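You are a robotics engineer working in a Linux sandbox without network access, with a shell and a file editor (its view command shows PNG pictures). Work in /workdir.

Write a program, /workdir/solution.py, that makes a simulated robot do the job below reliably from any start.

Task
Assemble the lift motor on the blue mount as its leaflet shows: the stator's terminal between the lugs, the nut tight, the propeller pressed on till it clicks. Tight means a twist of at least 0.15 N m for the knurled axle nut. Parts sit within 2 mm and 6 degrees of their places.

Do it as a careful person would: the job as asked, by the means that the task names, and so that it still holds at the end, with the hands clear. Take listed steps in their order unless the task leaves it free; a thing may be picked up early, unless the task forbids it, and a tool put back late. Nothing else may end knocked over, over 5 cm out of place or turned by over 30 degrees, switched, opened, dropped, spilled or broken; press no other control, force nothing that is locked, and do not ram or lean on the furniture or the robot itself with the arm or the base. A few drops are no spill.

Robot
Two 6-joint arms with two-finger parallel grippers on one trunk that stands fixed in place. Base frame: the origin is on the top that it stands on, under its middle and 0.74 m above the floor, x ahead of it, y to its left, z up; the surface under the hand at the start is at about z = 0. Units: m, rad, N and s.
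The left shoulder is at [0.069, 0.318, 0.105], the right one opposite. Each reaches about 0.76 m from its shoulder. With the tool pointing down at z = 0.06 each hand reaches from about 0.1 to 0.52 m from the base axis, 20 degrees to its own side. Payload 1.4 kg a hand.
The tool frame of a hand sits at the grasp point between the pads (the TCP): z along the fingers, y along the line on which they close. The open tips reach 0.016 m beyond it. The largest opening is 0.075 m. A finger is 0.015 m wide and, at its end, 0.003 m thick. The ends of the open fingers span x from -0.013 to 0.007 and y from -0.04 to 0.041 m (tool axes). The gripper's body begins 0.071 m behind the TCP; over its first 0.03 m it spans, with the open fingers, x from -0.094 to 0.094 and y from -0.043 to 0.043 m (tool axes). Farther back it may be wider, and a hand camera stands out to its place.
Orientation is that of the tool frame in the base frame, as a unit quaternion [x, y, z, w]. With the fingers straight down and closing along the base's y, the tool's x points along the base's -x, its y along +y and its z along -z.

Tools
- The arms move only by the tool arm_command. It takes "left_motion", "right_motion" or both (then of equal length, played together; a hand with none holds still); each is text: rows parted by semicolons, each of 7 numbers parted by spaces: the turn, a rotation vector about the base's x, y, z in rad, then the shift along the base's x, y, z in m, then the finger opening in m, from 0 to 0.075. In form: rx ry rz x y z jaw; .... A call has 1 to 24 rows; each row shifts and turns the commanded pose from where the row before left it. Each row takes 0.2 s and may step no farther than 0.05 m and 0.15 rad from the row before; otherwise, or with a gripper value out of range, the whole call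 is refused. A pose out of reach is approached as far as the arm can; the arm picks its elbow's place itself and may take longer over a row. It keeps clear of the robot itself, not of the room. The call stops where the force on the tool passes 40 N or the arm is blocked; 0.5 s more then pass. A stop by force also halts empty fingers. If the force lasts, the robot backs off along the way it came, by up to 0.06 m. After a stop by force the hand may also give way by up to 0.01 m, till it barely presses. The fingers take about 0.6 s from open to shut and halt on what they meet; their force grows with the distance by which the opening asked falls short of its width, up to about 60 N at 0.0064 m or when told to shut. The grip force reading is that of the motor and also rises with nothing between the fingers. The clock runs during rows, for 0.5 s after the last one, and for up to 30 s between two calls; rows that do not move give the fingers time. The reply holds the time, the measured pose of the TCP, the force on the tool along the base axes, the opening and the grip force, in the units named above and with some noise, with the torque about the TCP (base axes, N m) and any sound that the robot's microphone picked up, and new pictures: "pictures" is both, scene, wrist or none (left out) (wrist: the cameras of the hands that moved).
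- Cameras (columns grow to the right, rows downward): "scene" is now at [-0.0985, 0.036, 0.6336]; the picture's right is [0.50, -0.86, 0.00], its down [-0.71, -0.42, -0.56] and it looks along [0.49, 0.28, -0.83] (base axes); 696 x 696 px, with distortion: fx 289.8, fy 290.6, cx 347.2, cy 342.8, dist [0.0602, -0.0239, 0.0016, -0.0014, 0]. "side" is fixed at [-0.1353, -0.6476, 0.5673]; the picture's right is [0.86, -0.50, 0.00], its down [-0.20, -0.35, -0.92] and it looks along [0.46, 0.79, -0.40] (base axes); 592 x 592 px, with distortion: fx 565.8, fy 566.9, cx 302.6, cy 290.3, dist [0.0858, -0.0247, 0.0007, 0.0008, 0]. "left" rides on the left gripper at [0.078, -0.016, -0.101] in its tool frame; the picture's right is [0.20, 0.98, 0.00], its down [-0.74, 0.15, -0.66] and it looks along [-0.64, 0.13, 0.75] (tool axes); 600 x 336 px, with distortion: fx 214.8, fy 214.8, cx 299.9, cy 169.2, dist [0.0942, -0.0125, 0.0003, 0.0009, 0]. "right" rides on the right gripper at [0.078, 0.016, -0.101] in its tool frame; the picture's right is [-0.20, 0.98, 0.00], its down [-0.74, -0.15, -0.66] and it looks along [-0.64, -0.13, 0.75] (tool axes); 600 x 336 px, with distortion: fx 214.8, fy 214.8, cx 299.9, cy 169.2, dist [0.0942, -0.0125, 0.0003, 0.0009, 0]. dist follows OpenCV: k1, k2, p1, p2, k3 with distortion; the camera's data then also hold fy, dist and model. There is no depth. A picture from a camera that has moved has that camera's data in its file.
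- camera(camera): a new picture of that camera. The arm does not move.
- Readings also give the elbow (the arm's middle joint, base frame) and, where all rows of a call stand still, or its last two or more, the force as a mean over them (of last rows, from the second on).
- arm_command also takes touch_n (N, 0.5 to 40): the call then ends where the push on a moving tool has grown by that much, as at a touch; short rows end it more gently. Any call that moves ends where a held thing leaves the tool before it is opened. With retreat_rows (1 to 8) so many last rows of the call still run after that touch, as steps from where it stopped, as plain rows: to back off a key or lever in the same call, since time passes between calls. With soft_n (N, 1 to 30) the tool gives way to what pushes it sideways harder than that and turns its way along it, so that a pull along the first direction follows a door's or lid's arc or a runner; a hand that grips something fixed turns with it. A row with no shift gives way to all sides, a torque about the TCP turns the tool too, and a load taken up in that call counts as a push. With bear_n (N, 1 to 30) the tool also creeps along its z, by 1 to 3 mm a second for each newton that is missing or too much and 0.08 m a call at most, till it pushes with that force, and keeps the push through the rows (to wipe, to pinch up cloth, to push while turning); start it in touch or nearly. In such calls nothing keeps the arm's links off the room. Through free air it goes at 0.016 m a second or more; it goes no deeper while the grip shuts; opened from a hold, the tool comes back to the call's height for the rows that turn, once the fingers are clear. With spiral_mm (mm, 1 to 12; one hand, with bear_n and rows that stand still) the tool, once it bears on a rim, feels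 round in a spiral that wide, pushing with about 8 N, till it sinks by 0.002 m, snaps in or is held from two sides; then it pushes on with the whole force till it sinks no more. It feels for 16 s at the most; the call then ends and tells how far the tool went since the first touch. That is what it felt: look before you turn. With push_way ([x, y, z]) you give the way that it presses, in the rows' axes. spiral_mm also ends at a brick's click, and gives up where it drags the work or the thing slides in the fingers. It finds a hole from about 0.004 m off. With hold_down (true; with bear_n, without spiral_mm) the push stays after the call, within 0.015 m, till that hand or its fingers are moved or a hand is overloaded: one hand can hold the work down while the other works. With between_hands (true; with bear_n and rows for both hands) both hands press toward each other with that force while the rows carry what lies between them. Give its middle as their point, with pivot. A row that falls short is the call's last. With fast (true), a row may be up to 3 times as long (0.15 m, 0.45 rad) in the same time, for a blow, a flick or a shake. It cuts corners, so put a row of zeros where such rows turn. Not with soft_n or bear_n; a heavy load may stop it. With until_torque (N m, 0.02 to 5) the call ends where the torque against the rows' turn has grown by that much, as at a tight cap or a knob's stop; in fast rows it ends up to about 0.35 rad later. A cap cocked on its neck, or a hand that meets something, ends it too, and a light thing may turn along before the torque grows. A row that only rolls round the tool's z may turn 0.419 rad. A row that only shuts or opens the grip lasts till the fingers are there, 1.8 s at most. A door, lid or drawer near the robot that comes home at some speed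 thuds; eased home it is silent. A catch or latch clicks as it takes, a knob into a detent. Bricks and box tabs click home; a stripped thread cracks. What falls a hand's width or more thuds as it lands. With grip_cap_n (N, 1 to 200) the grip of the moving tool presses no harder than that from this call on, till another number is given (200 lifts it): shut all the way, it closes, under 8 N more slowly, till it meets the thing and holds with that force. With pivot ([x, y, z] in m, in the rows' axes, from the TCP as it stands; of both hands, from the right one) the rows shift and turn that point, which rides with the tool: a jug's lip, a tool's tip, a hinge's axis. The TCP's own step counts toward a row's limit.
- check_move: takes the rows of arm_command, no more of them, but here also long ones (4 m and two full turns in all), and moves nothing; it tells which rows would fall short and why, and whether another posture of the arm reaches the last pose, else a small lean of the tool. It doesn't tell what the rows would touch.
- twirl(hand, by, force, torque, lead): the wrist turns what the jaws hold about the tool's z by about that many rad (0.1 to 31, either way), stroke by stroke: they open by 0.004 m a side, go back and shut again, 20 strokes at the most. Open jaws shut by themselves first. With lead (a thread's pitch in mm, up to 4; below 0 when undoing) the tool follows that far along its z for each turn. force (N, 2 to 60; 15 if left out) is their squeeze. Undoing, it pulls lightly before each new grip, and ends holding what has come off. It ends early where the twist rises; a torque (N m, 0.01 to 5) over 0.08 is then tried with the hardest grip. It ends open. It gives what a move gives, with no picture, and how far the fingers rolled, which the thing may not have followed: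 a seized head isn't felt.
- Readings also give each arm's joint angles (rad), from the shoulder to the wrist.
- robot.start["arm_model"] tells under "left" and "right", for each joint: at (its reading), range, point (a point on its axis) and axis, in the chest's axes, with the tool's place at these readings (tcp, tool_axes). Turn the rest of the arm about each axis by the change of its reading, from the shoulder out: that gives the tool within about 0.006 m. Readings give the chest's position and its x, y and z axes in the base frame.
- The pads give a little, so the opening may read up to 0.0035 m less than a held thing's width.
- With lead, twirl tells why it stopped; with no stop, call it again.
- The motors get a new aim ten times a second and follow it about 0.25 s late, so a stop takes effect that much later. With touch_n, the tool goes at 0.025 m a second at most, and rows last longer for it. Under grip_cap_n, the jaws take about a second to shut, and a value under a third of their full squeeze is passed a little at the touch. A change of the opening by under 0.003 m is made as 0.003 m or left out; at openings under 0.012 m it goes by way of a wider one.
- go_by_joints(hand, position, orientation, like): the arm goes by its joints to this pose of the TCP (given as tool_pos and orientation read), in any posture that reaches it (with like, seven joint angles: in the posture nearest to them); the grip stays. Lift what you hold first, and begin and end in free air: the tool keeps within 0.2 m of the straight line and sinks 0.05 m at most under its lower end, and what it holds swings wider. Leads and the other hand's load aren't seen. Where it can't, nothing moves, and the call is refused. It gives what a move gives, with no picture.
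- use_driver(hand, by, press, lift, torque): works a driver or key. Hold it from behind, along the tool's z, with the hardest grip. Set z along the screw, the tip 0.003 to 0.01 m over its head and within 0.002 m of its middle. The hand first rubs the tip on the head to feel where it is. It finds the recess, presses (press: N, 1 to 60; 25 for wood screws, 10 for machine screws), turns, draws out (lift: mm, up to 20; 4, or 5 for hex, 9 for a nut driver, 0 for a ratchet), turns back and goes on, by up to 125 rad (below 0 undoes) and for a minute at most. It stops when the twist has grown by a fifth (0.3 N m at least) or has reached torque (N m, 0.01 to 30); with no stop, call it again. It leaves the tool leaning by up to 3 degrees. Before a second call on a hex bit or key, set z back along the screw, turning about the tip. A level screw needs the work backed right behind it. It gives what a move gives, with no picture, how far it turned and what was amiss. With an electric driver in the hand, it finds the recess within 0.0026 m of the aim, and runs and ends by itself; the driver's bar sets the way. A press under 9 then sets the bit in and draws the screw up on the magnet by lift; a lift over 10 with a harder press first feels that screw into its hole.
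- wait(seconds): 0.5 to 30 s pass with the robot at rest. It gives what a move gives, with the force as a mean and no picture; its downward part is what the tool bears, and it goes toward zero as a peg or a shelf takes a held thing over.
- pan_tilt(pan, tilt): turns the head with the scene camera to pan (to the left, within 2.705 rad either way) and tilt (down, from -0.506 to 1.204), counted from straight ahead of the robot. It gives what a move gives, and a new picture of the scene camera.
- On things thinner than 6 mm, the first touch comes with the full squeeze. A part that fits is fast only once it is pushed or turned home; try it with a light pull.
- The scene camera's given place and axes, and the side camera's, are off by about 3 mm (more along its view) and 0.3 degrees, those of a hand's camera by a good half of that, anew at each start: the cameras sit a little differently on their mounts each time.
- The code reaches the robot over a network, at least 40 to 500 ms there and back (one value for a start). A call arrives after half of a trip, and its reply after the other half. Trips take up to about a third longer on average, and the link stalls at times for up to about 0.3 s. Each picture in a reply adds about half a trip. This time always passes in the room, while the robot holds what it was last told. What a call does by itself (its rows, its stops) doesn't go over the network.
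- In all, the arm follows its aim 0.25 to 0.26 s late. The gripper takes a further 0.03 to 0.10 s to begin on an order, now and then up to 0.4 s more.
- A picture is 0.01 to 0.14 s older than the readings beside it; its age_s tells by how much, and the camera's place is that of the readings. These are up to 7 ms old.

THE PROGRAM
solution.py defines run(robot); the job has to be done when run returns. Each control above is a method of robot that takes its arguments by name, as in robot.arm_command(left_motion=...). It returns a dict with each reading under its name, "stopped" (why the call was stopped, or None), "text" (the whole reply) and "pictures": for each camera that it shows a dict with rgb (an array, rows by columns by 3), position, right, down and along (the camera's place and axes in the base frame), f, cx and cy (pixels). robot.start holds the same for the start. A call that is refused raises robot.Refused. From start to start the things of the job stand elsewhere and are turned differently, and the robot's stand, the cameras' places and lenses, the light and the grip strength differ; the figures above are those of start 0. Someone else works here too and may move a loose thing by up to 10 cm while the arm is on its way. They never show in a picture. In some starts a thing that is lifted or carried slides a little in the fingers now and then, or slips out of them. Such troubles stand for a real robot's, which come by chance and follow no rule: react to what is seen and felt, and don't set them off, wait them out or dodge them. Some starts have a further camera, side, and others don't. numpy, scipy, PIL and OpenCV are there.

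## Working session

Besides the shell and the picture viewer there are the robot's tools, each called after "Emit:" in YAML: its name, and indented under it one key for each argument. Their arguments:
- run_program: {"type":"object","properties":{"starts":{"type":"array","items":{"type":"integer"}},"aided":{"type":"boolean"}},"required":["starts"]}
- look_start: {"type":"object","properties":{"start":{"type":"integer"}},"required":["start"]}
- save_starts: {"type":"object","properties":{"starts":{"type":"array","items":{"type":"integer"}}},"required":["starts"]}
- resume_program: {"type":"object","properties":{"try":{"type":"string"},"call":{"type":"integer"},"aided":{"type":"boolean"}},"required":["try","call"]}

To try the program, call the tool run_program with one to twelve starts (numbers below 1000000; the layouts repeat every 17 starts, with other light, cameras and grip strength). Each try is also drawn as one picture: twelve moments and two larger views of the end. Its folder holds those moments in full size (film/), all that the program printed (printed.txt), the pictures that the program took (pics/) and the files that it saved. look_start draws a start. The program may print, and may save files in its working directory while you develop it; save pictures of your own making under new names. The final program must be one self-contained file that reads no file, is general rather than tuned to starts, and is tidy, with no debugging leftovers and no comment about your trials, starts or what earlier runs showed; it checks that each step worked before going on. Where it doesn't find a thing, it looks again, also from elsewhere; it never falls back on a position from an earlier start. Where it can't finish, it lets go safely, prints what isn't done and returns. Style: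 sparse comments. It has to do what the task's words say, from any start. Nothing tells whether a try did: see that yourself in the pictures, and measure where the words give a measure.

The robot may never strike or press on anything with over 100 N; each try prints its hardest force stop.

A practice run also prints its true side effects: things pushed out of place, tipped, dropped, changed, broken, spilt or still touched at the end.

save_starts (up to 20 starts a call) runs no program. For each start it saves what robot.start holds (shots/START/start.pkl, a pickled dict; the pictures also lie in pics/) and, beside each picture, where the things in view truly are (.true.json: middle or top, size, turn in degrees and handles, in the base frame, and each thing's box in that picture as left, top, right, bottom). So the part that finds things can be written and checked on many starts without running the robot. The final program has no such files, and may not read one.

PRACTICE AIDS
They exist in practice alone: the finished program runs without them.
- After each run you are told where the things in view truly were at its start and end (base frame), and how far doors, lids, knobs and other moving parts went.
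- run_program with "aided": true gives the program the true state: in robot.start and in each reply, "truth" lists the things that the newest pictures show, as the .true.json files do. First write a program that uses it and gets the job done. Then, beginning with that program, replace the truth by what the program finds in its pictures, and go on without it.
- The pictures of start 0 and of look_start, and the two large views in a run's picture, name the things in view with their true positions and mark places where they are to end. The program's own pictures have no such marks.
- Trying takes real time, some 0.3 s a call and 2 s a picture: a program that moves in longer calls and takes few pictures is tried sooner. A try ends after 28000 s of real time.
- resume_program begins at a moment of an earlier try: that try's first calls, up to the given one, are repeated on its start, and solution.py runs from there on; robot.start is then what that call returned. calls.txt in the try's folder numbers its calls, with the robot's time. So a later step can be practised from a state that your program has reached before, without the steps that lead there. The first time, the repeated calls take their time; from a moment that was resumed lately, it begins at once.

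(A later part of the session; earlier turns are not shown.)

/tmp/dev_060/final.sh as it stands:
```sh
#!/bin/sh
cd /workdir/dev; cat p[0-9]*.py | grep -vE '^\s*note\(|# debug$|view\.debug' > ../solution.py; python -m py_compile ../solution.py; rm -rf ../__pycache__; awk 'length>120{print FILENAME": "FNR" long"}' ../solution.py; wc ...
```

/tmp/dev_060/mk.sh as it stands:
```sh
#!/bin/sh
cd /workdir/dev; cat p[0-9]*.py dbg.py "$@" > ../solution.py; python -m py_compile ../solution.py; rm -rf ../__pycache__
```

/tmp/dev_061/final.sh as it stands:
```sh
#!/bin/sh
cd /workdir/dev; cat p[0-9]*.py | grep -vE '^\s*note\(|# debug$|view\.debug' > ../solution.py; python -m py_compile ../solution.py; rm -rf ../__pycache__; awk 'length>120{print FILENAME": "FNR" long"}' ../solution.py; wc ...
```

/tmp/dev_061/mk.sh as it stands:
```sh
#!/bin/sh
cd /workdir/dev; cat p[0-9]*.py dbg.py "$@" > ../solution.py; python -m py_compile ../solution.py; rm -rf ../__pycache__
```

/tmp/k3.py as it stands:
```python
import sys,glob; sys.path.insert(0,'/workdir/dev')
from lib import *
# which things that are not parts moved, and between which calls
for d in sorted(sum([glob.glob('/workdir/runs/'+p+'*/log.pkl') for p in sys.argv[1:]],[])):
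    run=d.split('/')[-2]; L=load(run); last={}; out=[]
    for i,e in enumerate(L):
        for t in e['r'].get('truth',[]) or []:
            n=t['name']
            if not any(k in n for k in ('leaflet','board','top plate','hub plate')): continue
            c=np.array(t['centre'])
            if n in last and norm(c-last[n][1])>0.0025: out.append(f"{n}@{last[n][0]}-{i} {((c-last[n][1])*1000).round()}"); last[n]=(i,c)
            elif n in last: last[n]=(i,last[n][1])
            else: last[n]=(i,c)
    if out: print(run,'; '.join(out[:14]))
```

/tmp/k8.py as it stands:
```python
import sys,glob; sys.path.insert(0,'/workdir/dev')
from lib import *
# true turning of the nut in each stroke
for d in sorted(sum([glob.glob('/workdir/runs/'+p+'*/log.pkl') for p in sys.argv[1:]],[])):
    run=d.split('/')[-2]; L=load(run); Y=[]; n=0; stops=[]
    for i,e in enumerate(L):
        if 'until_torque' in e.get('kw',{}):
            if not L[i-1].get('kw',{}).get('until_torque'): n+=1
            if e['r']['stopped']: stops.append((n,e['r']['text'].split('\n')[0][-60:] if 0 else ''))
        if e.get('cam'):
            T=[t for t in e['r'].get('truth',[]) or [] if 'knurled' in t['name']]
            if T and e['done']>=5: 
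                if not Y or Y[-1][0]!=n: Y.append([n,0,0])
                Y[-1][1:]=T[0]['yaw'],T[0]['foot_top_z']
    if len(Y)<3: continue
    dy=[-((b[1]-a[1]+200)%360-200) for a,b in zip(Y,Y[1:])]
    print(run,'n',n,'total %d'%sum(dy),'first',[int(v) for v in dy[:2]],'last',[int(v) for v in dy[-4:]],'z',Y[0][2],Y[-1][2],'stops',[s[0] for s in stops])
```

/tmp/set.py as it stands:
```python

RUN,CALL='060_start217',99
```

Emit:
run_program:
  starts: [239,240,241,242,243,244,245,246,247,248,249,250]
  aided: true

```text
start 239: the program ran to its end; ended at 789 s after 414 calls; force stops 0; side effects: none; picture: runs/063_start239/film.png
truly, at the start (base frame, m): ball bearing middle [0.235, -0.082, 0.022], turned 69.0 degrees; ball bearing middle [0.292, -0.103, 0.022], turned 69.0 degrees; brass bearing spacer middle [0.216, -0.134, 0.023], turned 69.0 degrees; copper-wound stator middle [0.28, -0.181, 0.019], turned -111.0 degrees; rotor bell middle [0.434, -0.067, 0.014], turned -126.0 degrees; knurled axle nut middle [0.363, -0.202, 0.018], turned -50.0 degrees; spinner propeller middle [0.348, 0.217, 0.02], turned 49.0 degrees; red motor arm middle [0.374, -0.37, 0.039], turned 90.0 degrees; white motor arm middle [0.43, -0.37, 0.039], turned 90.0 degrees; white motor arm middle [0.318, -0.37, 0.039], turned 90.0 degrees; arm board middle [0.397, -0.37, 0.009], turned -90.0 degrees; top plate middle [0.512, -0.37, 0.023], turned 0.0 degrees; red motor arm middle [0.262, -0.37, 0.039], turned 90.0 degrees; motor parts board middle [0.304, -0.156, 0.012], turned -111.0 degrees; lift motor leaflet middle [0.612, 0.005, 0.133], turned -92.0 degrees; quadcopter hub plate middle [0.375, -0.67, 0.024], turned -90.0 degrees
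truly, at the end (base frame, m): ball bearing middle [0.367, 0.05, 0.055], turned 63.0 degrees; ball bearing middle [0.367, 0.05, 0.038], turned 80.0 degrees; brass bearing spacer middle [0.367, 0.05, 0.047], turned 73.0 degrees; copper-wound stator middle [0.359, 0.05, 0.041], turned -90.0 degrees; rotor bell middle [0.366, 0.05, 0.051], turned -88.0 degrees; knurled axle nut middle [0.367, 0.05, 0.069], turned -11.0 degrees; spinner propeller middle [0.366, 0.05, 0.079], turned 92.0 degrees; white motor arm middle [0.318, -0.37, 0.039], turned 90.0 degrees; red motor arm middle [0.262, -0.37, 0.039], turned 90.0 degrees; red motor arm middle [0.374, -0.37, 0.039], turned 90.0 degrees; arm board middle [0.397, -0.37, 0.009], turned -90.0 degrees; white motor arm middle [0.43, -0.37, 0.039], turned 90.0 degrees; top plate middle [0.512, -0.37, 0.023], turned 0.0 degrees; motor parts board middle [0.304, -0.156, 0.012], turned -111.0 degrees; quadcopter hub plate middle [0.375, -0.67, 0.024], turned -90.0 degrees; red signal plug middle [-0.088, 0.311, 0.007], turned 0.0 degrees
The lift motor is assembled.
calls 413 clock [783.7] []

start 240: the program ran to its end; ended at 677 s after 396 calls; force stops 0; side effects: none; picture: runs/063_start240/film.png
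truly, at the start (base frame, m): ball bearing middle [0.206, 0.204, 0.022], turned 62.0 degrees; ball bearing middle [0.259, 0.176, 0.022], turned 62.0 degrees; brass bearing spacer middle [0.181, 0.156, 0.023], turned 62.0 degrees; copper-wound stator middle [0.248, 0.108, 0.019], turned 60.0 degrees; rotor bell middle [0.113, 0.04, 0.014], turned -107.0 degrees; knurled axle nut middle [0.352, 0.089, 0.018], turned -149.0 degrees; spinner propeller middle [0.318, 0.389, 0.02], turned 54.0 degrees; lift motor leaflet middle [0.579, 0.343, 0.133], turned -88.0 degrees; quadcopter hub plate middle [0.325, -0.42, 0.024], turned -90.0 degrees; white motor arm middle [0.38, -0.12, 0.039], turned 90.0 degrees; arm board middle [0.347, -0.12, 0.009], turned -90.0 degrees; top plate middle [0.462, -0.12, 0.023], turned 0.0 degrees; red motor arm middle [0.324, -0.12, 0.039], turned 90.0 degrees; quadcopter leaflet middle [0.596, -0.42, 0.133], turned -90.0 degrees; white motor arm middle [0.268, -0.12, 0.039], turned 90.0 degrees; motor parts board middle [0.265, 0.123, 0.012], turned -118.0 degrees
truly, at the end (base frame, m): ball bearing middle [0.317, 0.3, 0.055], turned 45.0 degrees; ball bearing middle [0.317, 0.3, 0.038], turned 81.0 degrees; brass bearing spacer middle [0.317, 0.3, 0.047], turned 112.0 degrees; copper-wound stator middle [0.309, 0.3, 0.041], turned -90.0 degrees; rotor bell middle [0.316, 0.3, 0.051], turned -33.0 degrees; knurled axle nut middle [0.317, 0.3, 0.069], turned -107.0 degrees; spinner propeller middle [0.316, 0.3, 0.079], turned 91.0 degrees; quadcopter hub plate middle [0.325, -0.42, 0.024], turned -90.0 degrees; quadcopter leaflet middle [0.596, -0.42, 0.133], turned -90.0 degrees; arm board middle [0.347, -0.12, 0.009], turned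 -90.0 degrees; red motor arm middle [0.324, -0.12, 0.039], turned 90.0 degrees; white motor arm middle [0.268, -0.12, 0.039], turned 90.0 degrees; white motor arm middle [0.38, -0.12, 0.039], turned 90.0 degrees; flight controller middle [0.412, -0.665, 0.016], turned -90.0 degrees; red motor arm middle [0.212, -0.12, 0.039], turned 90.0 degrees; top plate middle [0.462, -0.12, 0.023], turned 0.0 degrees
The lift motor is assembled.
calls 395 clock [673.0] []

start 241: the program ran to its end; ended at 697 s after 410 calls; force stops 0; side effects: none; picture: runs/063_start241/film.png
truly, at the start (base frame, m): ball bearing middle [0.307, -0.085, 0.022], turned 93.0 degrees; ball bearing middle [0.367, -0.083, 0.022], turned 93.0 degrees; brass bearing spacer middle [0.31, -0.14, 0.023], turned 93.0 degrees; copper-wound stator middle [0.388, -0.159, 0.019], turned -87.0 degrees; rotor bell middle [0.194, -0.111, 0.014], turned -178.0 degrees; knurled axle nut middle [0.486, -0.167, 0.018], turned 93.0 degrees; spinner propeller middle [0.241, 0.139, 0.02], turned -66.0 degrees; red motor arm middle [0.374, -0.37, 0.039], turned 90.0 degrees; white motor arm middle [0.43, -0.37, 0.039], turned 90.0 degrees; white motor arm middle [0.318, -0.37, 0.039], turned 90.0 degrees; arm board middle [0.397, -0.37, 0.009], turned -90.0 degrees; top plate middle [0.512, -0.37, 0.023], turned 0.0 degrees; red motor arm middle [0.262, -0.37, 0.039], turned 90.0 degrees; motor parts board middle [0.399, -0.126, 0.012], turned -87.0 degrees; lift motor leaflet middle [0.64, 0.013, 0.133], turned -91.0 degrees; quadcopter hub plate middle [0.375, -0.67, 0.024], turned -90.0 degrees
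truly, at the end (base frame, m): ball bearing middle [0.367, 0.05, 0.038], turned 98.0 degrees; ball bearing middle [0.367, 0.05, 0.055], turned 107.0 degrees; brass bearing spacer middle [0.367, 0.05, 0.047], turned 119.0 degrees; copper-wound stator middle [0.359, 0.05, 0.041], turned -90.0 degrees; rotor bell middle [0.367, 0.051, 0.051], turned 175.0 degrees; knurled axle nut middle [0.367, 0.05, 0.069], turned 130.0 degrees; spinner propeller middle [0.367, 0.051, 0.079], turned -89.0 degrees; white motor arm middle [0.318, -0.37, 0.039], turned 90.0 degrees; red motor arm middle [0.374, -0.37, 0.039], turned 90.0 degrees; red motor arm middle [0.262, -0.37, 0.039], turned 90.0 degrees; white motor arm middle [0.43, -0.37, 0.039], turned 90.0 degrees; arm board middle [0.397, -0.37, 0.009], turned -90.0 degrees; top plate middle [0.512, -0.37, 0.023], turned 0.0 degrees; quadcopter hub plate middle [0.375, -0.67, 0.024], turned -90.0 degrees; motor parts board middle [0.399, -0.127, 0.012], turned -87.0 degrees; red signal plug middle [-0.088, 0.311, 0.007], turned 0.0 degrees
The lift motor is assembled.
calls 409 clock [692.0] []

start 242: the program ran to its end; ended at 678 s after 437 calls; force stops 0; side effects: none; picture: runs/063_start242/film.png
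truly, at the start (base frame, m): ball bearing middle [0.259, -0.103, 0.022], turned 95.0 degrees; ball bearing middle [0.318, -0.097, 0.022], turned 95.0 degrees; brass bearing spacer middle [0.264, -0.158, 0.023], turned 95.0 degrees; copper-wound stator middle [0.359, -0.187, 0.019], turned 96.0 degrees; rotor bell middle [0.493, -0.141, 0.019], turned -3.0 degrees; knurled axle nut middle [0.42, -0.163, 0.018], turned 6.0 degrees; spinner propeller middle [0.427, 0.141, 0.02], turned -151.0 degrees; red motor arm middle [0.374, -0.37, 0.039], turned 90.0 degrees; white motor arm middle [0.43, -0.37, 0.039], turned 90.0 degrees; white motor arm middle [0.318, -0.37, 0.039], turned 90.0 degrees; arm board middle [0.397, -0.37, 0.009], turned -90.0 degrees; top plate middle [0.512, -0.37, 0.023], turned 0.0 degrees; red motor arm middle [0.262, -0.37, 0.039], turned 90.0 degrees; motor parts board middle [0.352, -0.139, 0.012], turned -85.0 degrees; lift motor leaflet middle [0.64, 0.038, 0.133], turned -90.0 degrees; quadcopter hub plate middle [0.375, -0.67, 0.024], turned -90.0 degrees
truly, at the end (base frame, m): ball bearing middle [0.367, 0.05, 0.055], turned 98.0 degrees; ball bearing middle [0.367, 0.05, 0.038], turned 108.0 degrees; brass bearing spacer middle [0.367, 0.05, 0.047], turned 118.0 degrees; copper-wound stator middle [0.359, 0.05, 0.041], turned -90.0 degrees; rotor bell middle [0.367, 0.051, 0.051], turned 47.0 degrees; knurled axle nut middle [0.367, 0.05, 0.069], turned 34.0 degrees; spinner propeller middle [0.367, 0.051, 0.079], turned -90.0 degrees; white motor arm middle [0.318, -0.37, 0.039], turned 90.0 degrees; red motor arm middle [0.262, -0.37, 0.039], turned 90.0 degrees; red motor arm middle [0.374, -0.37, 0.039], turned 90.0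 degrees; arm board middle [0.397, -0.37, 0.009], turned -90.0 degrees; white motor arm middle [0.43, -0.37, 0.039], turned 90.0 degrees; top plate middle [0.512, -0.37, 0.023], turned 0.0 degrees; motor parts board middle [0.353, -0.14, 0.012], turned -85.0 degrees; quadcopter hub plate middle [0.375, -0.67, 0.024], turned -90.0 degrees; red signal plug middle [-0.088, 0.311, 0.007], turned 0.0 degrees
The lift motor is assembled.
calls 436 clock [672.9] []

start 243: the program ran to its end; ended at 601 s after 380 calls; force stops 0; side effects: none; picture: runs/063_start243/film.png
truly, at the start (base frame, m): ball bearing middle [0.13, 0.178, 0.022], turned 75.0 degrees; ball bearing middle [0.188, 0.163, 0.022], turned 75.0 degrees; brass bearing spacer middle [0.116, 0.125, 0.023], turned 75.0 degrees; copper-wound stator middle [0.174, 0.083, 0.019], turned 160.0 degrees; rotor bell middle [0.322, 0.175, 0.019], turned 40.0 degrees; knurled axle nut middle [0.301, 0.056, 0.018], turned -24.0 degrees; spinner propeller middle [0.269, 0.403, 0.02], turned -119.0 degrees; lift motor leaflet middle [0.527, 0.217, 0.133], turned -91.0 degrees; quadcopter leaflet middle [0.546, -0.42, 0.133], turned -90.0 degrees; top plate middle [0.412, -0.12, 0.023], turned 0.0 degrees; quadcopter hub plate middle [0.275, -0.42, 0.024], turned -90.0 degrees; white motor arm middle [0.33, -0.12, 0.039], turned 90.0 degrees; arm board middle [0.297, -0.12, 0.009], turned -90.0 degrees; red motor arm middle [0.274, -0.12, 0.039], turned 90.0 degrees; white motor arm middle [0.218, -0.12, 0.039], turned 90.0 degrees; motor parts board middle [0.205, 0.111, 0.012], turned -105.0 degrees
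truly, at the end (base frame, m): ball bearing middle [0.267, 0.3, 0.055], turned -166.0 degrees; ball bearing middle [0.267, 0.3, 0.038], turned 119.0 degrees; brass bearing spacer middle [0.267, 0.3, 0.047], turned 177.0 degrees; copper-wound stator middle [0.258, 0.3, 0.041], turned -90.0 degrees; rotor bell middle [0.266, 0.3, 0.051], turned 111.0 degrees; knurled axle nut middle [0.267, 0.3, 0.069], turned 22.0 degrees; spinner propeller middle [0.266, 0.3, 0.079], turned -90.0 degrees; quadcopter hub plate middle [0.275, -0.42, 0.024], turned -90.0 degrees; quadcopter leaflet middle [0.546, -0.42, 0.133], turned -90.0 degrees; flight controller middle [0.362, -0.665, 0.016], turned -90.0 degrees; arm board middle [0.297, -0.12, 0.009], turned -90.0 degrees; white motor arm middle [0.33, -0.12, 0.039], turned 90.0 degrees; red motor arm middle [0.274, -0.12, 0.039], turned 90.0 degrees; clip-in battery middle [0.422, -0.662, 0.021], turned -90.0 degrees; white motor arm middle [0.218, -0.12, 0.039], turned 90.0 degrees; top plate middle [0.412, -0.12, 0.023], turned 0.0 degrees
The lift motor is assembled.
calls 379 clock [597.9] []

start 244: the program ran to its end; ended at 677 s after 416 calls; force stops 0; side effects: none; picture: runs/063_start244/film.png
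truly, at the start (base frame, m): ball bearing middle [0.307, -0.091, 0.022], turned 84.0 degrees; ball bearing middle [0.367, -0.098, 0.022], turned 84.0 degrees; brass bearing spacer middle [0.302, -0.146, 0.023], turned 84.0 degrees; copper-wound stator middle [0.376, -0.176, 0.019], turned -96.0 degrees; rotor bell middle [0.263, -0.204, 0.02], turned 118.0 degrees; knurled axle nut middle [0.472, -0.199, 0.018], turned 84.0 degrees; spinner propeller middle [0.337, 0.224, 0.02], turned -55.0 degrees; red motor arm middle [0.374, -0.37, 0.039], turned 90.0 degrees; white motor arm middle [0.43, -0.37, 0.039], turned 90.0 degrees; white motor arm middle [0.318, -0.37, 0.039], turned 90.0 degrees; arm board middle [0.397, -0.37, 0.009], turned -90.0 degrees; top plate middle [0.512, -0.37, 0.023], turned 0.0 degrees; red motor arm middle [0.262, -0.37, 0.039], turned 90.0 degrees; motor parts board middle [0.392, -0.146, 0.012], turned -96.0 degrees; lift motor leaflet middle [0.643, 0.025, 0.133], turned -89.0 degrees; quadcopter hub plate middle [0.375, -0.67, 0.024], turned -90.0 degrees
truly, at the end (base frame, m): ball bearing middle [0.367, 0.05, 0.038], turned 90.0 degrees; ball bearing middle [0.367, 0.05, 0.055], turned 96.0 degrees; brass bearing spacer middle [0.367, 0.05, 0.047], turned 115.0 degrees; copper-wound stator middle [0.359, 0.05, 0.041], turned -90.0 degrees; rotor bell middle [0.366, 0.051, 0.051], turned 119.0 degrees; knurled axle nut middle [0.367, 0.05, 0.069], turned 129.0 degrees; spinner propeller middle [0.366, 0.051, 0.079], turned -88.0 degrees; white motor arm middle [0.318, -0.37, 0.039], turned 90.0 degrees; red motor arm middle [0.374, -0.37, 0.039], turned 90.0 degrees; red motor arm middle [0.262, -0.37, 0.039], turned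 90.0 degrees; white motor arm middle [0.43, -0.37, 0.039], turned 90.0 degrees; arm board middle [0.397, -0.37, 0.009], turned -90.0 degrees; top plate middle [0.512, -0.37, 0.023], turned 0.0 degrees; motor parts board middle [0.392, -0.146, 0.012], turned -96.0 degrees; quadcopter hub plate middle [0.375, -0.67, 0.024], turned -90.0 degrees; quadcopter leaflet middle [0.646, -0.67, 0.133], turned -90.0 degrees
The lift motor is assembled.
calls 415 clock [672.6] []

start 245: the program ran to its end; ended at 617 s after 402 calls; force stops 0; side effects: none; picture: runs/063_start245/film.png
truly, at the start (base frame, m): ball bearing middle [0.192, 0.167, 0.022], turned 85.0 degrees; ball bearing middle [0.252, 0.162, 0.022], turned 85.0 degrees; brass bearing spacer middle [0.188, 0.112, 0.023], turned 85.0 degrees; copper-wound stator middle [0.263, 0.084, 0.019], turned -95.0 degrees; rotor bell middle [0.324, 0.237, 0.018], turned 147.0 degrees; knurled axle nut middle [0.375, 0.052, 0.018], turned 105.0 degrees; spinner propeller middle [0.225, 0.443, 0.02], turned -6.0 degrees; lift motor leaflet middle [0.565, 0.244, 0.133], turned -98.0 degrees; quadcopter hub plate middle [0.325, -0.42, 0.024], turned -90.0 degrees; white motor arm middle [0.38, -0.12, 0.039], turned 90.0 degrees; arm board middle [0.347, -0.12, 0.009], turned -90.0 degrees; top plate middle [0.462, -0.12, 0.023], turned 0.0 degrees; red motor arm middle [0.324, -0.12, 0.039], turned 90.0 degrees; quadcopter leaflet middle [0.596, -0.42, 0.133], turned -90.0 degrees; white motor arm middle [0.268, -0.12, 0.039], turned 90.0 degrees; motor parts board middle [0.278, 0.115, 0.012], turned -95.0 degrees
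truly, at the end (base frame, m): ball bearing middle [0.317, 0.3, 0.055], turned 126.0 degrees; ball bearing middle [0.317, 0.3, 0.038], turned 120.0 degrees; brass bearing spacer middle [0.317, 0.3, 0.047], turned 139.0 degrees; copper-wound stator middle [0.309, 0.3, 0.041], turned -90.0 degrees; rotor bell middle [0.316, 0.3, 0.051], turned -120.0 degrees; knurled axle nut middle [0.317, 0.3, 0.069], turned 156.0 degrees; spinner propeller middle [0.316, 0.3, 0.079], turned -88.0 degrees; quadcopter hub plate middle [0.325, -0.42, 0.024], turned -90.0 degrees; quadcopter leaflet middle [0.596, -0.42, 0.133], turned -90.0 degrees; arm board middle [0.347, -0.12, 0.009], turned -90.0 degrees; red motor arm middle [0.324, -0.12, 0.039], turned 90.0 degrees; white motor arm middle [0.268, -0.12, 0.039], turned 90.0 degrees; white motor arm middle [0.38, -0.12, 0.039], turned 90.0 degrees; red motor arm middle [0.212, -0.12, 0.039], turned 90.0 degrees; flight controller middle [0.412, -0.665, 0.016], turned -90.0 degrees; top plate middle [0.462, -0.12, 0.023], turned 0.0 degrees
The lift motor is assembled.
calls 401 clock [613.5] []

start 246: the program ran to its end; ended at 661 s after 395 calls; force stops 0; side effects: none; picture: runs/063_start246/film.png
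truly, at the start (base frame, m): ball bearing middle [0.301, -0.105, 0.022], turned 104.0 degrees; ball bearing middle [0.359, -0.091, 0.022], turned 104.0 degrees; brass bearing spacer middle [0.314, -0.159, 0.023], turned 104.0 degrees; copper-wound stator middle [0.394, -0.161, 0.019], turned -76.0 degrees; rotor bell middle [0.212, -0.003, 0.014], turned 10.0 degrees; knurled axle nut middle [0.492, -0.149, 0.018], turned 104.0 degrees; spinner propeller middle [0.319, 0.183, 0.02], turned 132.0 degrees; red motor arm middle [0.374, -0.37, 0.039], turned 90.0 degrees; white motor arm middle [0.43, -0.37, 0.039], turned 90.0 degrees; white motor arm middle [0.318, -0.37, 0.039], turned 90.0 degrees; arm board middle [0.397, -0.37, 0.009], turned -90.0 degrees; top plate middle [0.512, -0.37, 0.023], turned 0.0 degrees; red motor arm middle [0.262, -0.37, 0.039], turned 90.0 degrees; motor parts board middle [0.399, -0.127, 0.012], turned -76.0 degrees; lift motor leaflet middle [0.646, 0.05, 0.133], turned -90.0 degrees; quadcopter hub plate middle [0.375, -0.67, 0.024], turned -90.0 degrees
truly, at the end (base frame, m): ball bearing middle [0.367, 0.05, 0.055], turned 116.0 degrees; ball bearing middle [0.367, 0.05, 0.038], turned 119.0 degrees; brass bearing spacer middle [0.367, 0.05, 0.047], turned 126.0 degrees; copper-wound stator middle [0.359, 0.05, 0.041], turned -90.0 degrees; rotor bell middle [0.367, 0.051, 0.051], turned -3.0 degrees; knurled axle nut middle [0.367, 0.05, 0.069], turned 164.0 degrees; spinner propeller middle [0.367, 0.051, 0.079], turned 92.0 degrees; white motor arm middle [0.318, -0.37, 0.039], turned 90.0 degrees; red motor arm middle [0.374, -0.37, 0.039], turned 90.0 degrees; red motor arm middle [0.262, -0.37, 0.039], turned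 90.0 degrees; white motor arm middle [0.43, -0.37, 0.039], turned 90.0 degrees; arm board middle [0.397, -0.37, 0.009], turned -90.0 degrees; top plate middle [0.512, -0.37, 0.023], turned 0.0 degrees; quadcopter hub plate middle [0.375, -0.67, 0.024], turned -90.0 degrees; motor parts board middle [0.399, -0.127, 0.012], turned -76.0 degrees; red signal plug middle [-0.088, 0.311, 0.007], turned 0.0 degrees
The lift motor is assembled.
calls 394 clock [655.9] ["115 MISHAP it doesn't come to rest over the axle"]

start 247: the program ran to its end; ended at 557 s after 361 calls; force stops 0; side effects: none; picture: runs/063_start247/film.png
truly, at the start (base frame, m): ball bearing middle [0.123, 0.118, 0.022], turned 98.0 degrees; ball bearing middle [0.183, 0.126, 0.022], turned 98.0 degrees; brass bearing spacer middle [0.13, 0.064, 0.023], turned 98.0 degrees; copper-wound stator middle [0.21, 0.052, 0.019], turned -82.0 degrees; rotor bell middle [0.14, -0.012, 0.02], turned -81.0 degrees; knurled axle nut middle [0.308, 0.052, 0.018], turned 98.0 degrees; spinner propeller middle [0.282, 0.323, 0.021], turned -74.0 degrees; lift motor leaflet middle [0.544, 0.234, 0.133], turned -90.0 degrees; top plate middle [0.412, -0.17, 0.023], turned 0.0 degrees; white motor arm middle [0.33, -0.17, 0.039], turned 90.0 degrees; arm board middle [0.297, -0.17, 0.009], turned -90.0 degrees; red motor arm middle [0.274, -0.17, 0.039], turned 90.0 degrees; quadcopter leaflet middle [0.546, -0.47, 0.133], turned -90.0 degrees; white motor arm middle [0.218, -0.17, 0.039], turned 90.0 degrees; quadcopter hub plate middle [0.275, -0.47, 0.024], turned -90.0 degrees; red motor arm middle [0.162, -0.17, 0.039], turned 90.0 degrees
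truly, at the end (base frame, m): ball bearing middle [0.267, 0.25, 0.055], turned 157.0 degrees; ball bearing middle [0.267, 0.25, 0.038], turned 141.0 degrees; brass bearing spacer middle [0.267, 0.25, 0.047], turned 127.0 degrees; copper-wound stator middle [0.259, 0.251, 0.041], turned -90.0 degrees; rotor bell middle [0.266, 0.25, 0.051], turned -23.0 degrees; knurled axle nut middle [0.267, 0.25, 0.069], turned 145.0 degrees; spinner propeller middle [0.266, 0.25, 0.079], turned -89.0 degrees; quadcopter hub plate middle [0.275, -0.47, 0.024], turned -90.0 degrees; quadcopter leaflet middle [0.546, -0.47, 0.133], turned -90.0 degrees; white motor arm middle [0.33, -0.17, 0.039], turned 90.0 degrees; arm board middle [0.297, -0.17, 0.009], turned -90.0 degrees; red motor arm middle [0.274, -0.17, 0.039], turned 90.0 degrees; white motor arm middle [0.218, -0.17, 0.039], turned 90.0 degrees; top plate middle [0.412, -0.17, 0.023], turned 0.0 degrees; red motor arm middle [0.162, -0.17, 0.039], turned 90.0 degrees; flight controller middle [0.362, -0.715, 0.016], turned -90.0 degrees
The lift motor is assembled.
calls 360 clock [553.3] []

start 248: the program ran to its end; ended at 760 s after 407 calls; force stops 0; side effects: none; picture: runs/063_start248/film.png
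truly, at the start (base frame, m): ball bearing middle [0.314, -0.105, 0.022], turned 91.0 degrees; ball bearing middle [0.374, -0.105, 0.022], turned 91.0 degrees; brass bearing spacer middle [0.314, -0.16, 0.023], turned 91.0 degrees; copper-wound stator middle [0.392, -0.182, 0.019], turned -89.0 degrees; rotor bell middle [0.101, -0.023, 0.014], turned 128.0 degrees; knurled axle nut middle [0.483, -0.158, 0.018], turned 80.0 degrees; spinner propeller middle [0.367, 0.176, 0.02], turned -15.0 degrees; red motor arm middle [0.374, -0.37, 0.039], turned 90.0 degrees; white motor arm middle [0.43, -0.37, 0.039], turned 90.0 degrees; white motor arm middle [0.318, -0.37, 0.039], turned 90.0 degrees; arm board middle [0.397, -0.37, 0.009], turned -90.0 degrees; top plate middle [0.512, -0.37, 0.023], turned 0.0 degrees; red motor arm middle [0.262, -0.37, 0.039], turned 90.0 degrees; motor parts board middle [0.404, -0.15, 0.012], turned -89.0 degrees; lift motor leaflet middle [0.646, 0.05, 0.133], turned -90.0 degrees; quadcopter hub plate middle [0.375, -0.67, 0.024], turned -90.0 degrees
truly, at the end (base frame, m): ball bearing middle [0.367, 0.05, 0.055], turned 96.0 degrees; ball bearing middle [0.367, 0.05, 0.038], turned 111.0 degrees; brass bearing spacer middle [0.367, 0.05, 0.047], turned 113.0 degrees; copper-wound stator middle [0.359, 0.05, 0.041], turned -90.0 degrees; rotor bell middle [0.367, 0.051, 0.051], turned 95.0 degrees; knurled axle nut middle [0.367, 0.05, 0.069], turned 138.0 degrees; spinner propeller middle [0.367, 0.051, 0.079], turned -88.0 degrees; white motor arm middle [0.318, -0.37, 0.039], turned 90.0 degrees; red motor arm middle [0.262, -0.37, 0.039], turned 90.0 degrees; red motor arm middle [0.374, -0.37, 0.039], turned 90.0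 degrees; arm board middle [0.397, -0.37, 0.009], turned -90.0 degrees; white motor arm middle [0.43, -0.37, 0.039], turned 90.0 degrees; top plate middle [0.512, -0.37, 0.023], turned 0.0 degrees; motor parts board middle [0.404, -0.15, 0.012], turned -90.0 degrees; quadcopter hub plate middle [0.375, -0.67, 0.024], turned -90.0 degrees; red signal plug middle [-0.088, 0.311, 0.007], turned 0.0 degrees
The lift motor is assembled.
calls 405 clock [753.4] ["125 MISHAP it isn't where it was"]

start 249: the program ran to its end; ended at 685 s after 394 calls; force stops 0; side effects: none; picture: runs/063_start249/film.png
truly, at the start (base frame, m): ball bearing middle [0.199, 0.206, 0.022], turned 95.0 degrees; ball bearing middle [0.259, 0.211, 0.022], turned 95.0 degrees; brass bearing spacer middle [0.204, 0.151, 0.023], turned 95.0 degrees; copper-wound stator middle [0.282, 0.136, 0.019], turned -85.0 degrees; rotor bell middle [0.185, 0.086, 0.021], turned -152.0 degrees; knurled axle nut middle [0.38, 0.154, 0.018], turned -167.0 degrees; spinner propeller middle [0.26, 0.468, 0.02], turned 131.0 degrees; lift motor leaflet middle [0.542, 0.33, 0.133], turned -92.0 degrees; quadcopter leaflet middle [0.546, -0.37, 0.133], turned -90.0 degrees; quadcopter hub plate middle [0.275, -0.37, 0.024], turned -90.0 degrees; motor parts board middle [0.293, 0.169, 0.012], turned -85.0 degrees; top plate middle [0.412, -0.07, 0.023], turned 0.0 degrees; white motor arm middle [0.33, -0.07, 0.039], turned 90.0 degrees; arm board middle [0.297, -0.07, 0.009], turned -90.0 degrees; red motor arm middle [0.274, -0.07, 0.039], turned 90.0 degrees; white motor arm middle [0.218, -0.07, 0.039], turned 90.0 degrees
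truly, at the end (base frame, m): ball bearing middle [0.267, 0.35, 0.055], turned -167.0 degrees; ball bearing middle [0.267, 0.35, 0.038], turned 133.0 degrees; brass bearing spacer middle [0.267, 0.35, 0.047], turned 178.0 degrees; copper-wound stator middle [0.259, 0.35, 0.041], turned -90.0 degrees; rotor bell middle [0.266, 0.35, 0.051], turned -40.0 degrees; knurled axle nut middle [0.267, 0.35, 0.069], turned -65.0 degrees; spinner propeller middle [0.266, 0.35, 0.079], turned 91.0 degrees; quadcopter hub plate middle [0.275, -0.37, 0.024], turned -90.0 degrees; quadcopter leaflet middle [0.546, -0.37, 0.133], turned -90.0 degrees; flight controller middle [0.362, -0.615, 0.016], turned -90.0 degrees; clip-in battery middle [0.422, -0.612, 0.021], turned -90.0 degrees; orange push-on propeller middle [0.307, -0.675, 0.022], turned 0.0 degrees; green push-on propeller middle [0.257, -0.675, 0.022], turned 0.0 degrees; gold thumb nut middle [0.362, -0.677, 0.019], turned 90.0 degrees; propeller board middle [0.297, -0.675, 0.014], turned -90.0 degrees; nose camera middle [0.427, -0.671, 0.023], turned -90.0 degrees
The lift motor is assembled.
calls 393 clock [681.5] []

start 250: the program ran to its end; ended at 780 s after 406 calls; force stops 0; side effects: none; picture: runs/063_start250/film.png
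truly, at the start (base frame, m): ball bearing middle [0.202, -0.022, 0.022], turned 66.0 degrees; ball bearing middle [0.257, -0.046, 0.022], turned 66.0 degrees; brass bearing spacer middle [0.18, -0.072, 0.023], turned 66.0 degrees; copper-wound stator middle [0.27, -0.152, 0.019], turned -171.0 degrees; rotor bell middle [0.386, -0.065, 0.021], turned 3.0 degrees; knurled axle nut middle [0.352, -0.159, 0.018], turned -110.0 degrees; spinner propeller middle [0.372, 0.173, 0.02], turned 160.0 degrees; red motor arm middle [0.374, -0.37, 0.039], turned 90.0 degrees; white motor arm middle [0.43, -0.37, 0.039], turned 90.0 degrees; white motor arm middle [0.318, -0.37, 0.039], turned 90.0 degrees; arm board middle [0.397, -0.37, 0.009], turned -90.0 degrees; top plate middle [0.512, -0.37, 0.023], turned 0.0 degrees; red motor arm middle [0.262, -0.37, 0.039], turned 90.0 degrees; motor parts board middle [0.266, -0.099, 0.012], turned -114.0 degrees; lift motor leaflet middle [0.63, -0.032, 0.133], turned -87.0 degrees; quadcopter hub plate middle [0.375, -0.67, 0.024], turned -90.0 degrees
truly, at the end (base frame, m): ball bearing middle [0.367, 0.05, 0.055], turned 50.0 degrees; ball bearing middle [0.367, 0.05, 0.038], turned 60.0 degrees; brass bearing spacer middle [0.367, 0.05, 0.047], turned 53.0 degrees; copper-wound stator middle [0.359, 0.05, 0.041], turned -89.0 degrees; rotor bell middle [0.367, 0.051, 0.051], turned 16.0 degrees; knurled axle nut middle [0.367, 0.05, 0.069], turned -87.0 degrees; spinner propeller middle [0.367, 0.051, 0.079], turned 92.0 degrees; white motor arm middle [0.318, -0.37, 0.039], turned 90.0 degrees; red motor arm middle [0.262, -0.37, 0.039], turned 90.0 degrees; red motor arm middle [0.374, -0.37, 0.039], turned 90.0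 degrees; arm board middle [0.397, -0.37, 0.009], turned -90.0 degrees; white motor arm middle [0.43, -0.37, 0.039], turned 90.0 degrees; top plate middle [0.512, -0.37, 0.023], turned 0.0 degrees; quadcopter hub plate middle [0.375, -0.67, 0.024], turned -90.0 degrees; motor parts board middle [0.266, -0.099, 0.012], turned -114.0 degrees; red signal plug middle [-0.088, 0.311, 0.007], turned 0.0 degrees
The lift motor is assembled.
calls 405 clock [774.4] []
```

```bash
cd /workdir; cp -r dev /tmp/dev_063; python /tmp/k3.py 063; python /tmp/k8.py 063 | cut -d' ' -f1-5 | tr '\n' ';'; echo; grep -B22 -A6 MISHAP runs/063_start246/notes.txt | grep -v held | cut -c1-130; echo; grep -B7 -A8 MISHAP runs/063_start248/notes.txt | cut -c1-150
```

```text
063_start239 n 17 total 2152;063_start240 n 18 total 2155;063_start241 n 17 total 2160;063_start242 n 18 total 2154;063_start243 n 17 total 2160;063_start244 n 18 total 2158;063_start245 n 18 total 2160;063_start246 n 17 total 2157;063_start247 n 17 total 2159;063_start248 n 18 total 2152;063_start249 n 18 total 2155;063_start250 n 18 total 2160;
89 grip 0.021
96  foot 127 [1.4 -2.8 85.9] [-4.7 -0.7] T(367 46 z88-95 t0 y115.0)
98  foot 122 [2.5 -0.5 77.5] [-4.8 -1.4] T(368 48 z79-86 t0 y114.0)
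100  foot 125 [-0.3 -1.5 77.0] [3.2 -1.8] T(365 47 z78-86 t1 y114.0)
102  foot 123 [-0.5 -0.9 77.3] [4.2 -4.8] T(365 48 z78-86 t1 y115.0)
104  foot 124 [1.4 1.3 80.9] [-6.5 -16.1] T(367 50 z82-89 t1 y115.0)
106  foot 125 [-0.8 -0.8 80.6] [1.3 -9.2] T(364 47 z82-89 t1 y115.0)
108  foot 126 [-0.8 -0.9 81.5] [4.4 -12.4] T(364 48 z82-90 t1 y115.0)
110  foot 128 [-0.2 0.1 82.7] [-1.4 -15.9] T(365 49 z84-91 t1 y115.0)
112  foot 120 [1.3 1.6 75.7] [1.9 -12.7] T(367 50 z77-84 t1 y115.0)
114  foot 124 [-1.0 -1.0 75.5] [13.6 -0.2] T(364 48 z77-84 t2 y115.0)
115 MISHAP it doesn't come to rest over the axle
115 == bearing 1
119  foot 139 [0.9 -0.3 86.5] [4.4 1.1] T(366 48 z88-95 t1 y115.0)
121  foot 126 [0.5 -0.9 76.5] [4.0 0.6] T(366 48 z77-85 t1 y115.0)

117 axle 0.846 [0.1 -0.1 59.0] None T(367 50 z52-59 t0 y101.0)
117 axle 0.769 [0.1 -0.1 59.3] None T(367 50 z52-59 t0 y101.0)
117 axle 0.024 [-0.0 -0.0 75.0] None T(367 50 z52-59 t0 y101.0)
117 == stator 0
122 inspect 0.652 0.962 [401.4 -178.9 27.3] [-999.9 -14.0 0.9] T(392 -182 z8-30 t0 y-89.0)
122 plan right 1.045 0.250 0.197 -0.331
125 measure 0.066 [396.7 -188.1 22.6] [1.0 1.3] [-999.8 -20.7 1.0] T(420 -185 z8-30 t0 y-85.0)
125 MISHAP it isn't where it was
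125 == stator 1
129 inspect 0.688 0.934 [431.3 -183.5 26.0] [-997.3 -72.8 0.5] T(420 -185 z8-30 t0 y-85.0)
129 plan right 1.429 0.250 0.293 -0.331
132 measure 0.887 [431.9 -179.9 26.9] [1.3 2.8] [-996.4 -84.5 1.6] T(420 -185 z8-30 t0 y-85.0)
132  miss [-0.3 3.5 1.7]
134 measure 0.840 [431.8 -179.7 27.4] [0.3 4.1] [-996.5 -84.2 0.7] T(420 -185 z8-30 t0 y-85.0)
134  miss [-0.5 -0.2 2.0]
136 measure 0.840 [432.1 -178.4 26.6] [0.2 4.6] [-996.5 -84.0 0.6] T(420 -185 z8-30 t0 y-85.0)
```

```bash
cd /workdir/dev; cat e24.py; echo ------; cat e22.py
```

```text
def run(robot):
    robot = Spy(robot); job = Job(robot); JOB[:] = [job]; res = {}
    rnd = np.random.default_rng(int(robot.start['left_tool_pos'][0] * 1e5) + SEED); place = job.place
    global WHICH; WHICH = (int(rnd.choice(POOL)),)
    def dropping():
        k, step, arm = len(job.done), job.step, job.arm
        if k not in WHICH or k in res: return place()
        job.rise(arm); p, R = arm.pose(); far = norm((p - job.mount.centre)[:2])
        s = 1 - rnd.uniform(*RANGE) / far
        p = p + s * (job.mount.centre - p) * [1, 1, 0]
        job.move(arm, p, job.upright(), rest=2)
        job.last_seen, job.held = job.held.moved(*arm.pose()), None; job.fallen.add(step.shape)
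        arm.grip(step.opening); note('DROP', job.last_seen.top); res[k] = len(LOG)
        raise Mishap('DROP')
    job.place = dropping; fit = job.fit
    def stopping():
        if len(job.done) > WHICH[0]: raise Trouble('STOP, RECOVERED')
        fit()
    job.fit = stopping
    try:
        job.assemble(); print('ASSEMBLED')
    except (Trouble, Mishap, robot.Refused) as t: print('FAILED', t)
    finally:
        pickle.dump([dict(call='start', r=robot.start)] + LOG, open('log.pkl', 'wb')); open('notes.txt', 'w').write('\n'.join(OUT) + '\n')
        print([(STEPS[k].shape.name[:4], sum(e.get('done') == k for e in LOG)) for k in res])
    job.withdraw()
------
def run(robot):
    robot = Spy(robot); job = Job(robot); JOB[:] = [job]; res = []
    rnd = np.random.default_rng(int(robot.start['left_tool_pos'][0] * 1e5) + SEED)
    try:
        job.find_mount(); job.clear_away(); job.scene()
        for arm in job.by_reach(job.mount.centre): job.use(arm)
        for k in WHICH:
            step = STEPS[k]; job.done = STEPS[:k]; job.last_seen = None; job.tries = 0
            job.before.setdefault(step.shape, job.bench)
            for drop in range(DROPS + 1):
                n0 = len(LOG)
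                for job.tries in range(int(drop > 0), 10):
                    note('==', step.shape.name, job.tries)
                    try:
                        if job.tries: job.recover()
                        job.take(job.find()); job.lift(); job.rise(job.arm); break
                    except Mishap as m: note('MISHAP', m)
                else:
                    res.append((step.shape.name[:4], 'FAIL')); job.recover(); break
                arm = job.arm; arm.look(); t = true(step.shape, Place(arm.pose()[0]))
                if drop: res.append((step.shape.name[:4], job.tries, sum('overturn' in l and int(l.split()[0]) > n0 for l in OUT), len(LOG) - n0, t.split()[3:4]))
                try:
                    if drop == DROPS: job.put_back(); break
                    p, R = arm.pose(); s = rnd.uniform(0, 0.6) * (norm((p - job.mount.centre)[:2]) > 0.13)
                    p = p + s * (job.mount.centre - p) * [1, 1, 0]
                    job.move(arm, p, attitude(heading_of(R), 0) @ rot([rnd.uniform(-.5, .5), rnd.uniform(-.7, .7), 0]), rest=2)
                    job.last_seen, job.held = job.held.moved(*arm.pose()), None; job.fallen.add(step.shape)
                    arm.grip(step.opening); note('DROP', job.last_seen.top)
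                except Mishap as m: note('MISHAP', m)
    finally:
        dump(robot); print(res)
```

```bash
cd /workdir/dev; sed -i 's|s = 1 - rnd.uniform(\*RANGE) / far|s = max(1 - rnd.uniform(*RANGE) / far, 0)|' e24.py; printf "\nPOOL,SEED=(0,1,1,2),5; RANGE=(0.04,0.2)\n" > /tmp/set.py; ./mk.sh e24.py /tmp/set.py
```

```text
(no output)
```

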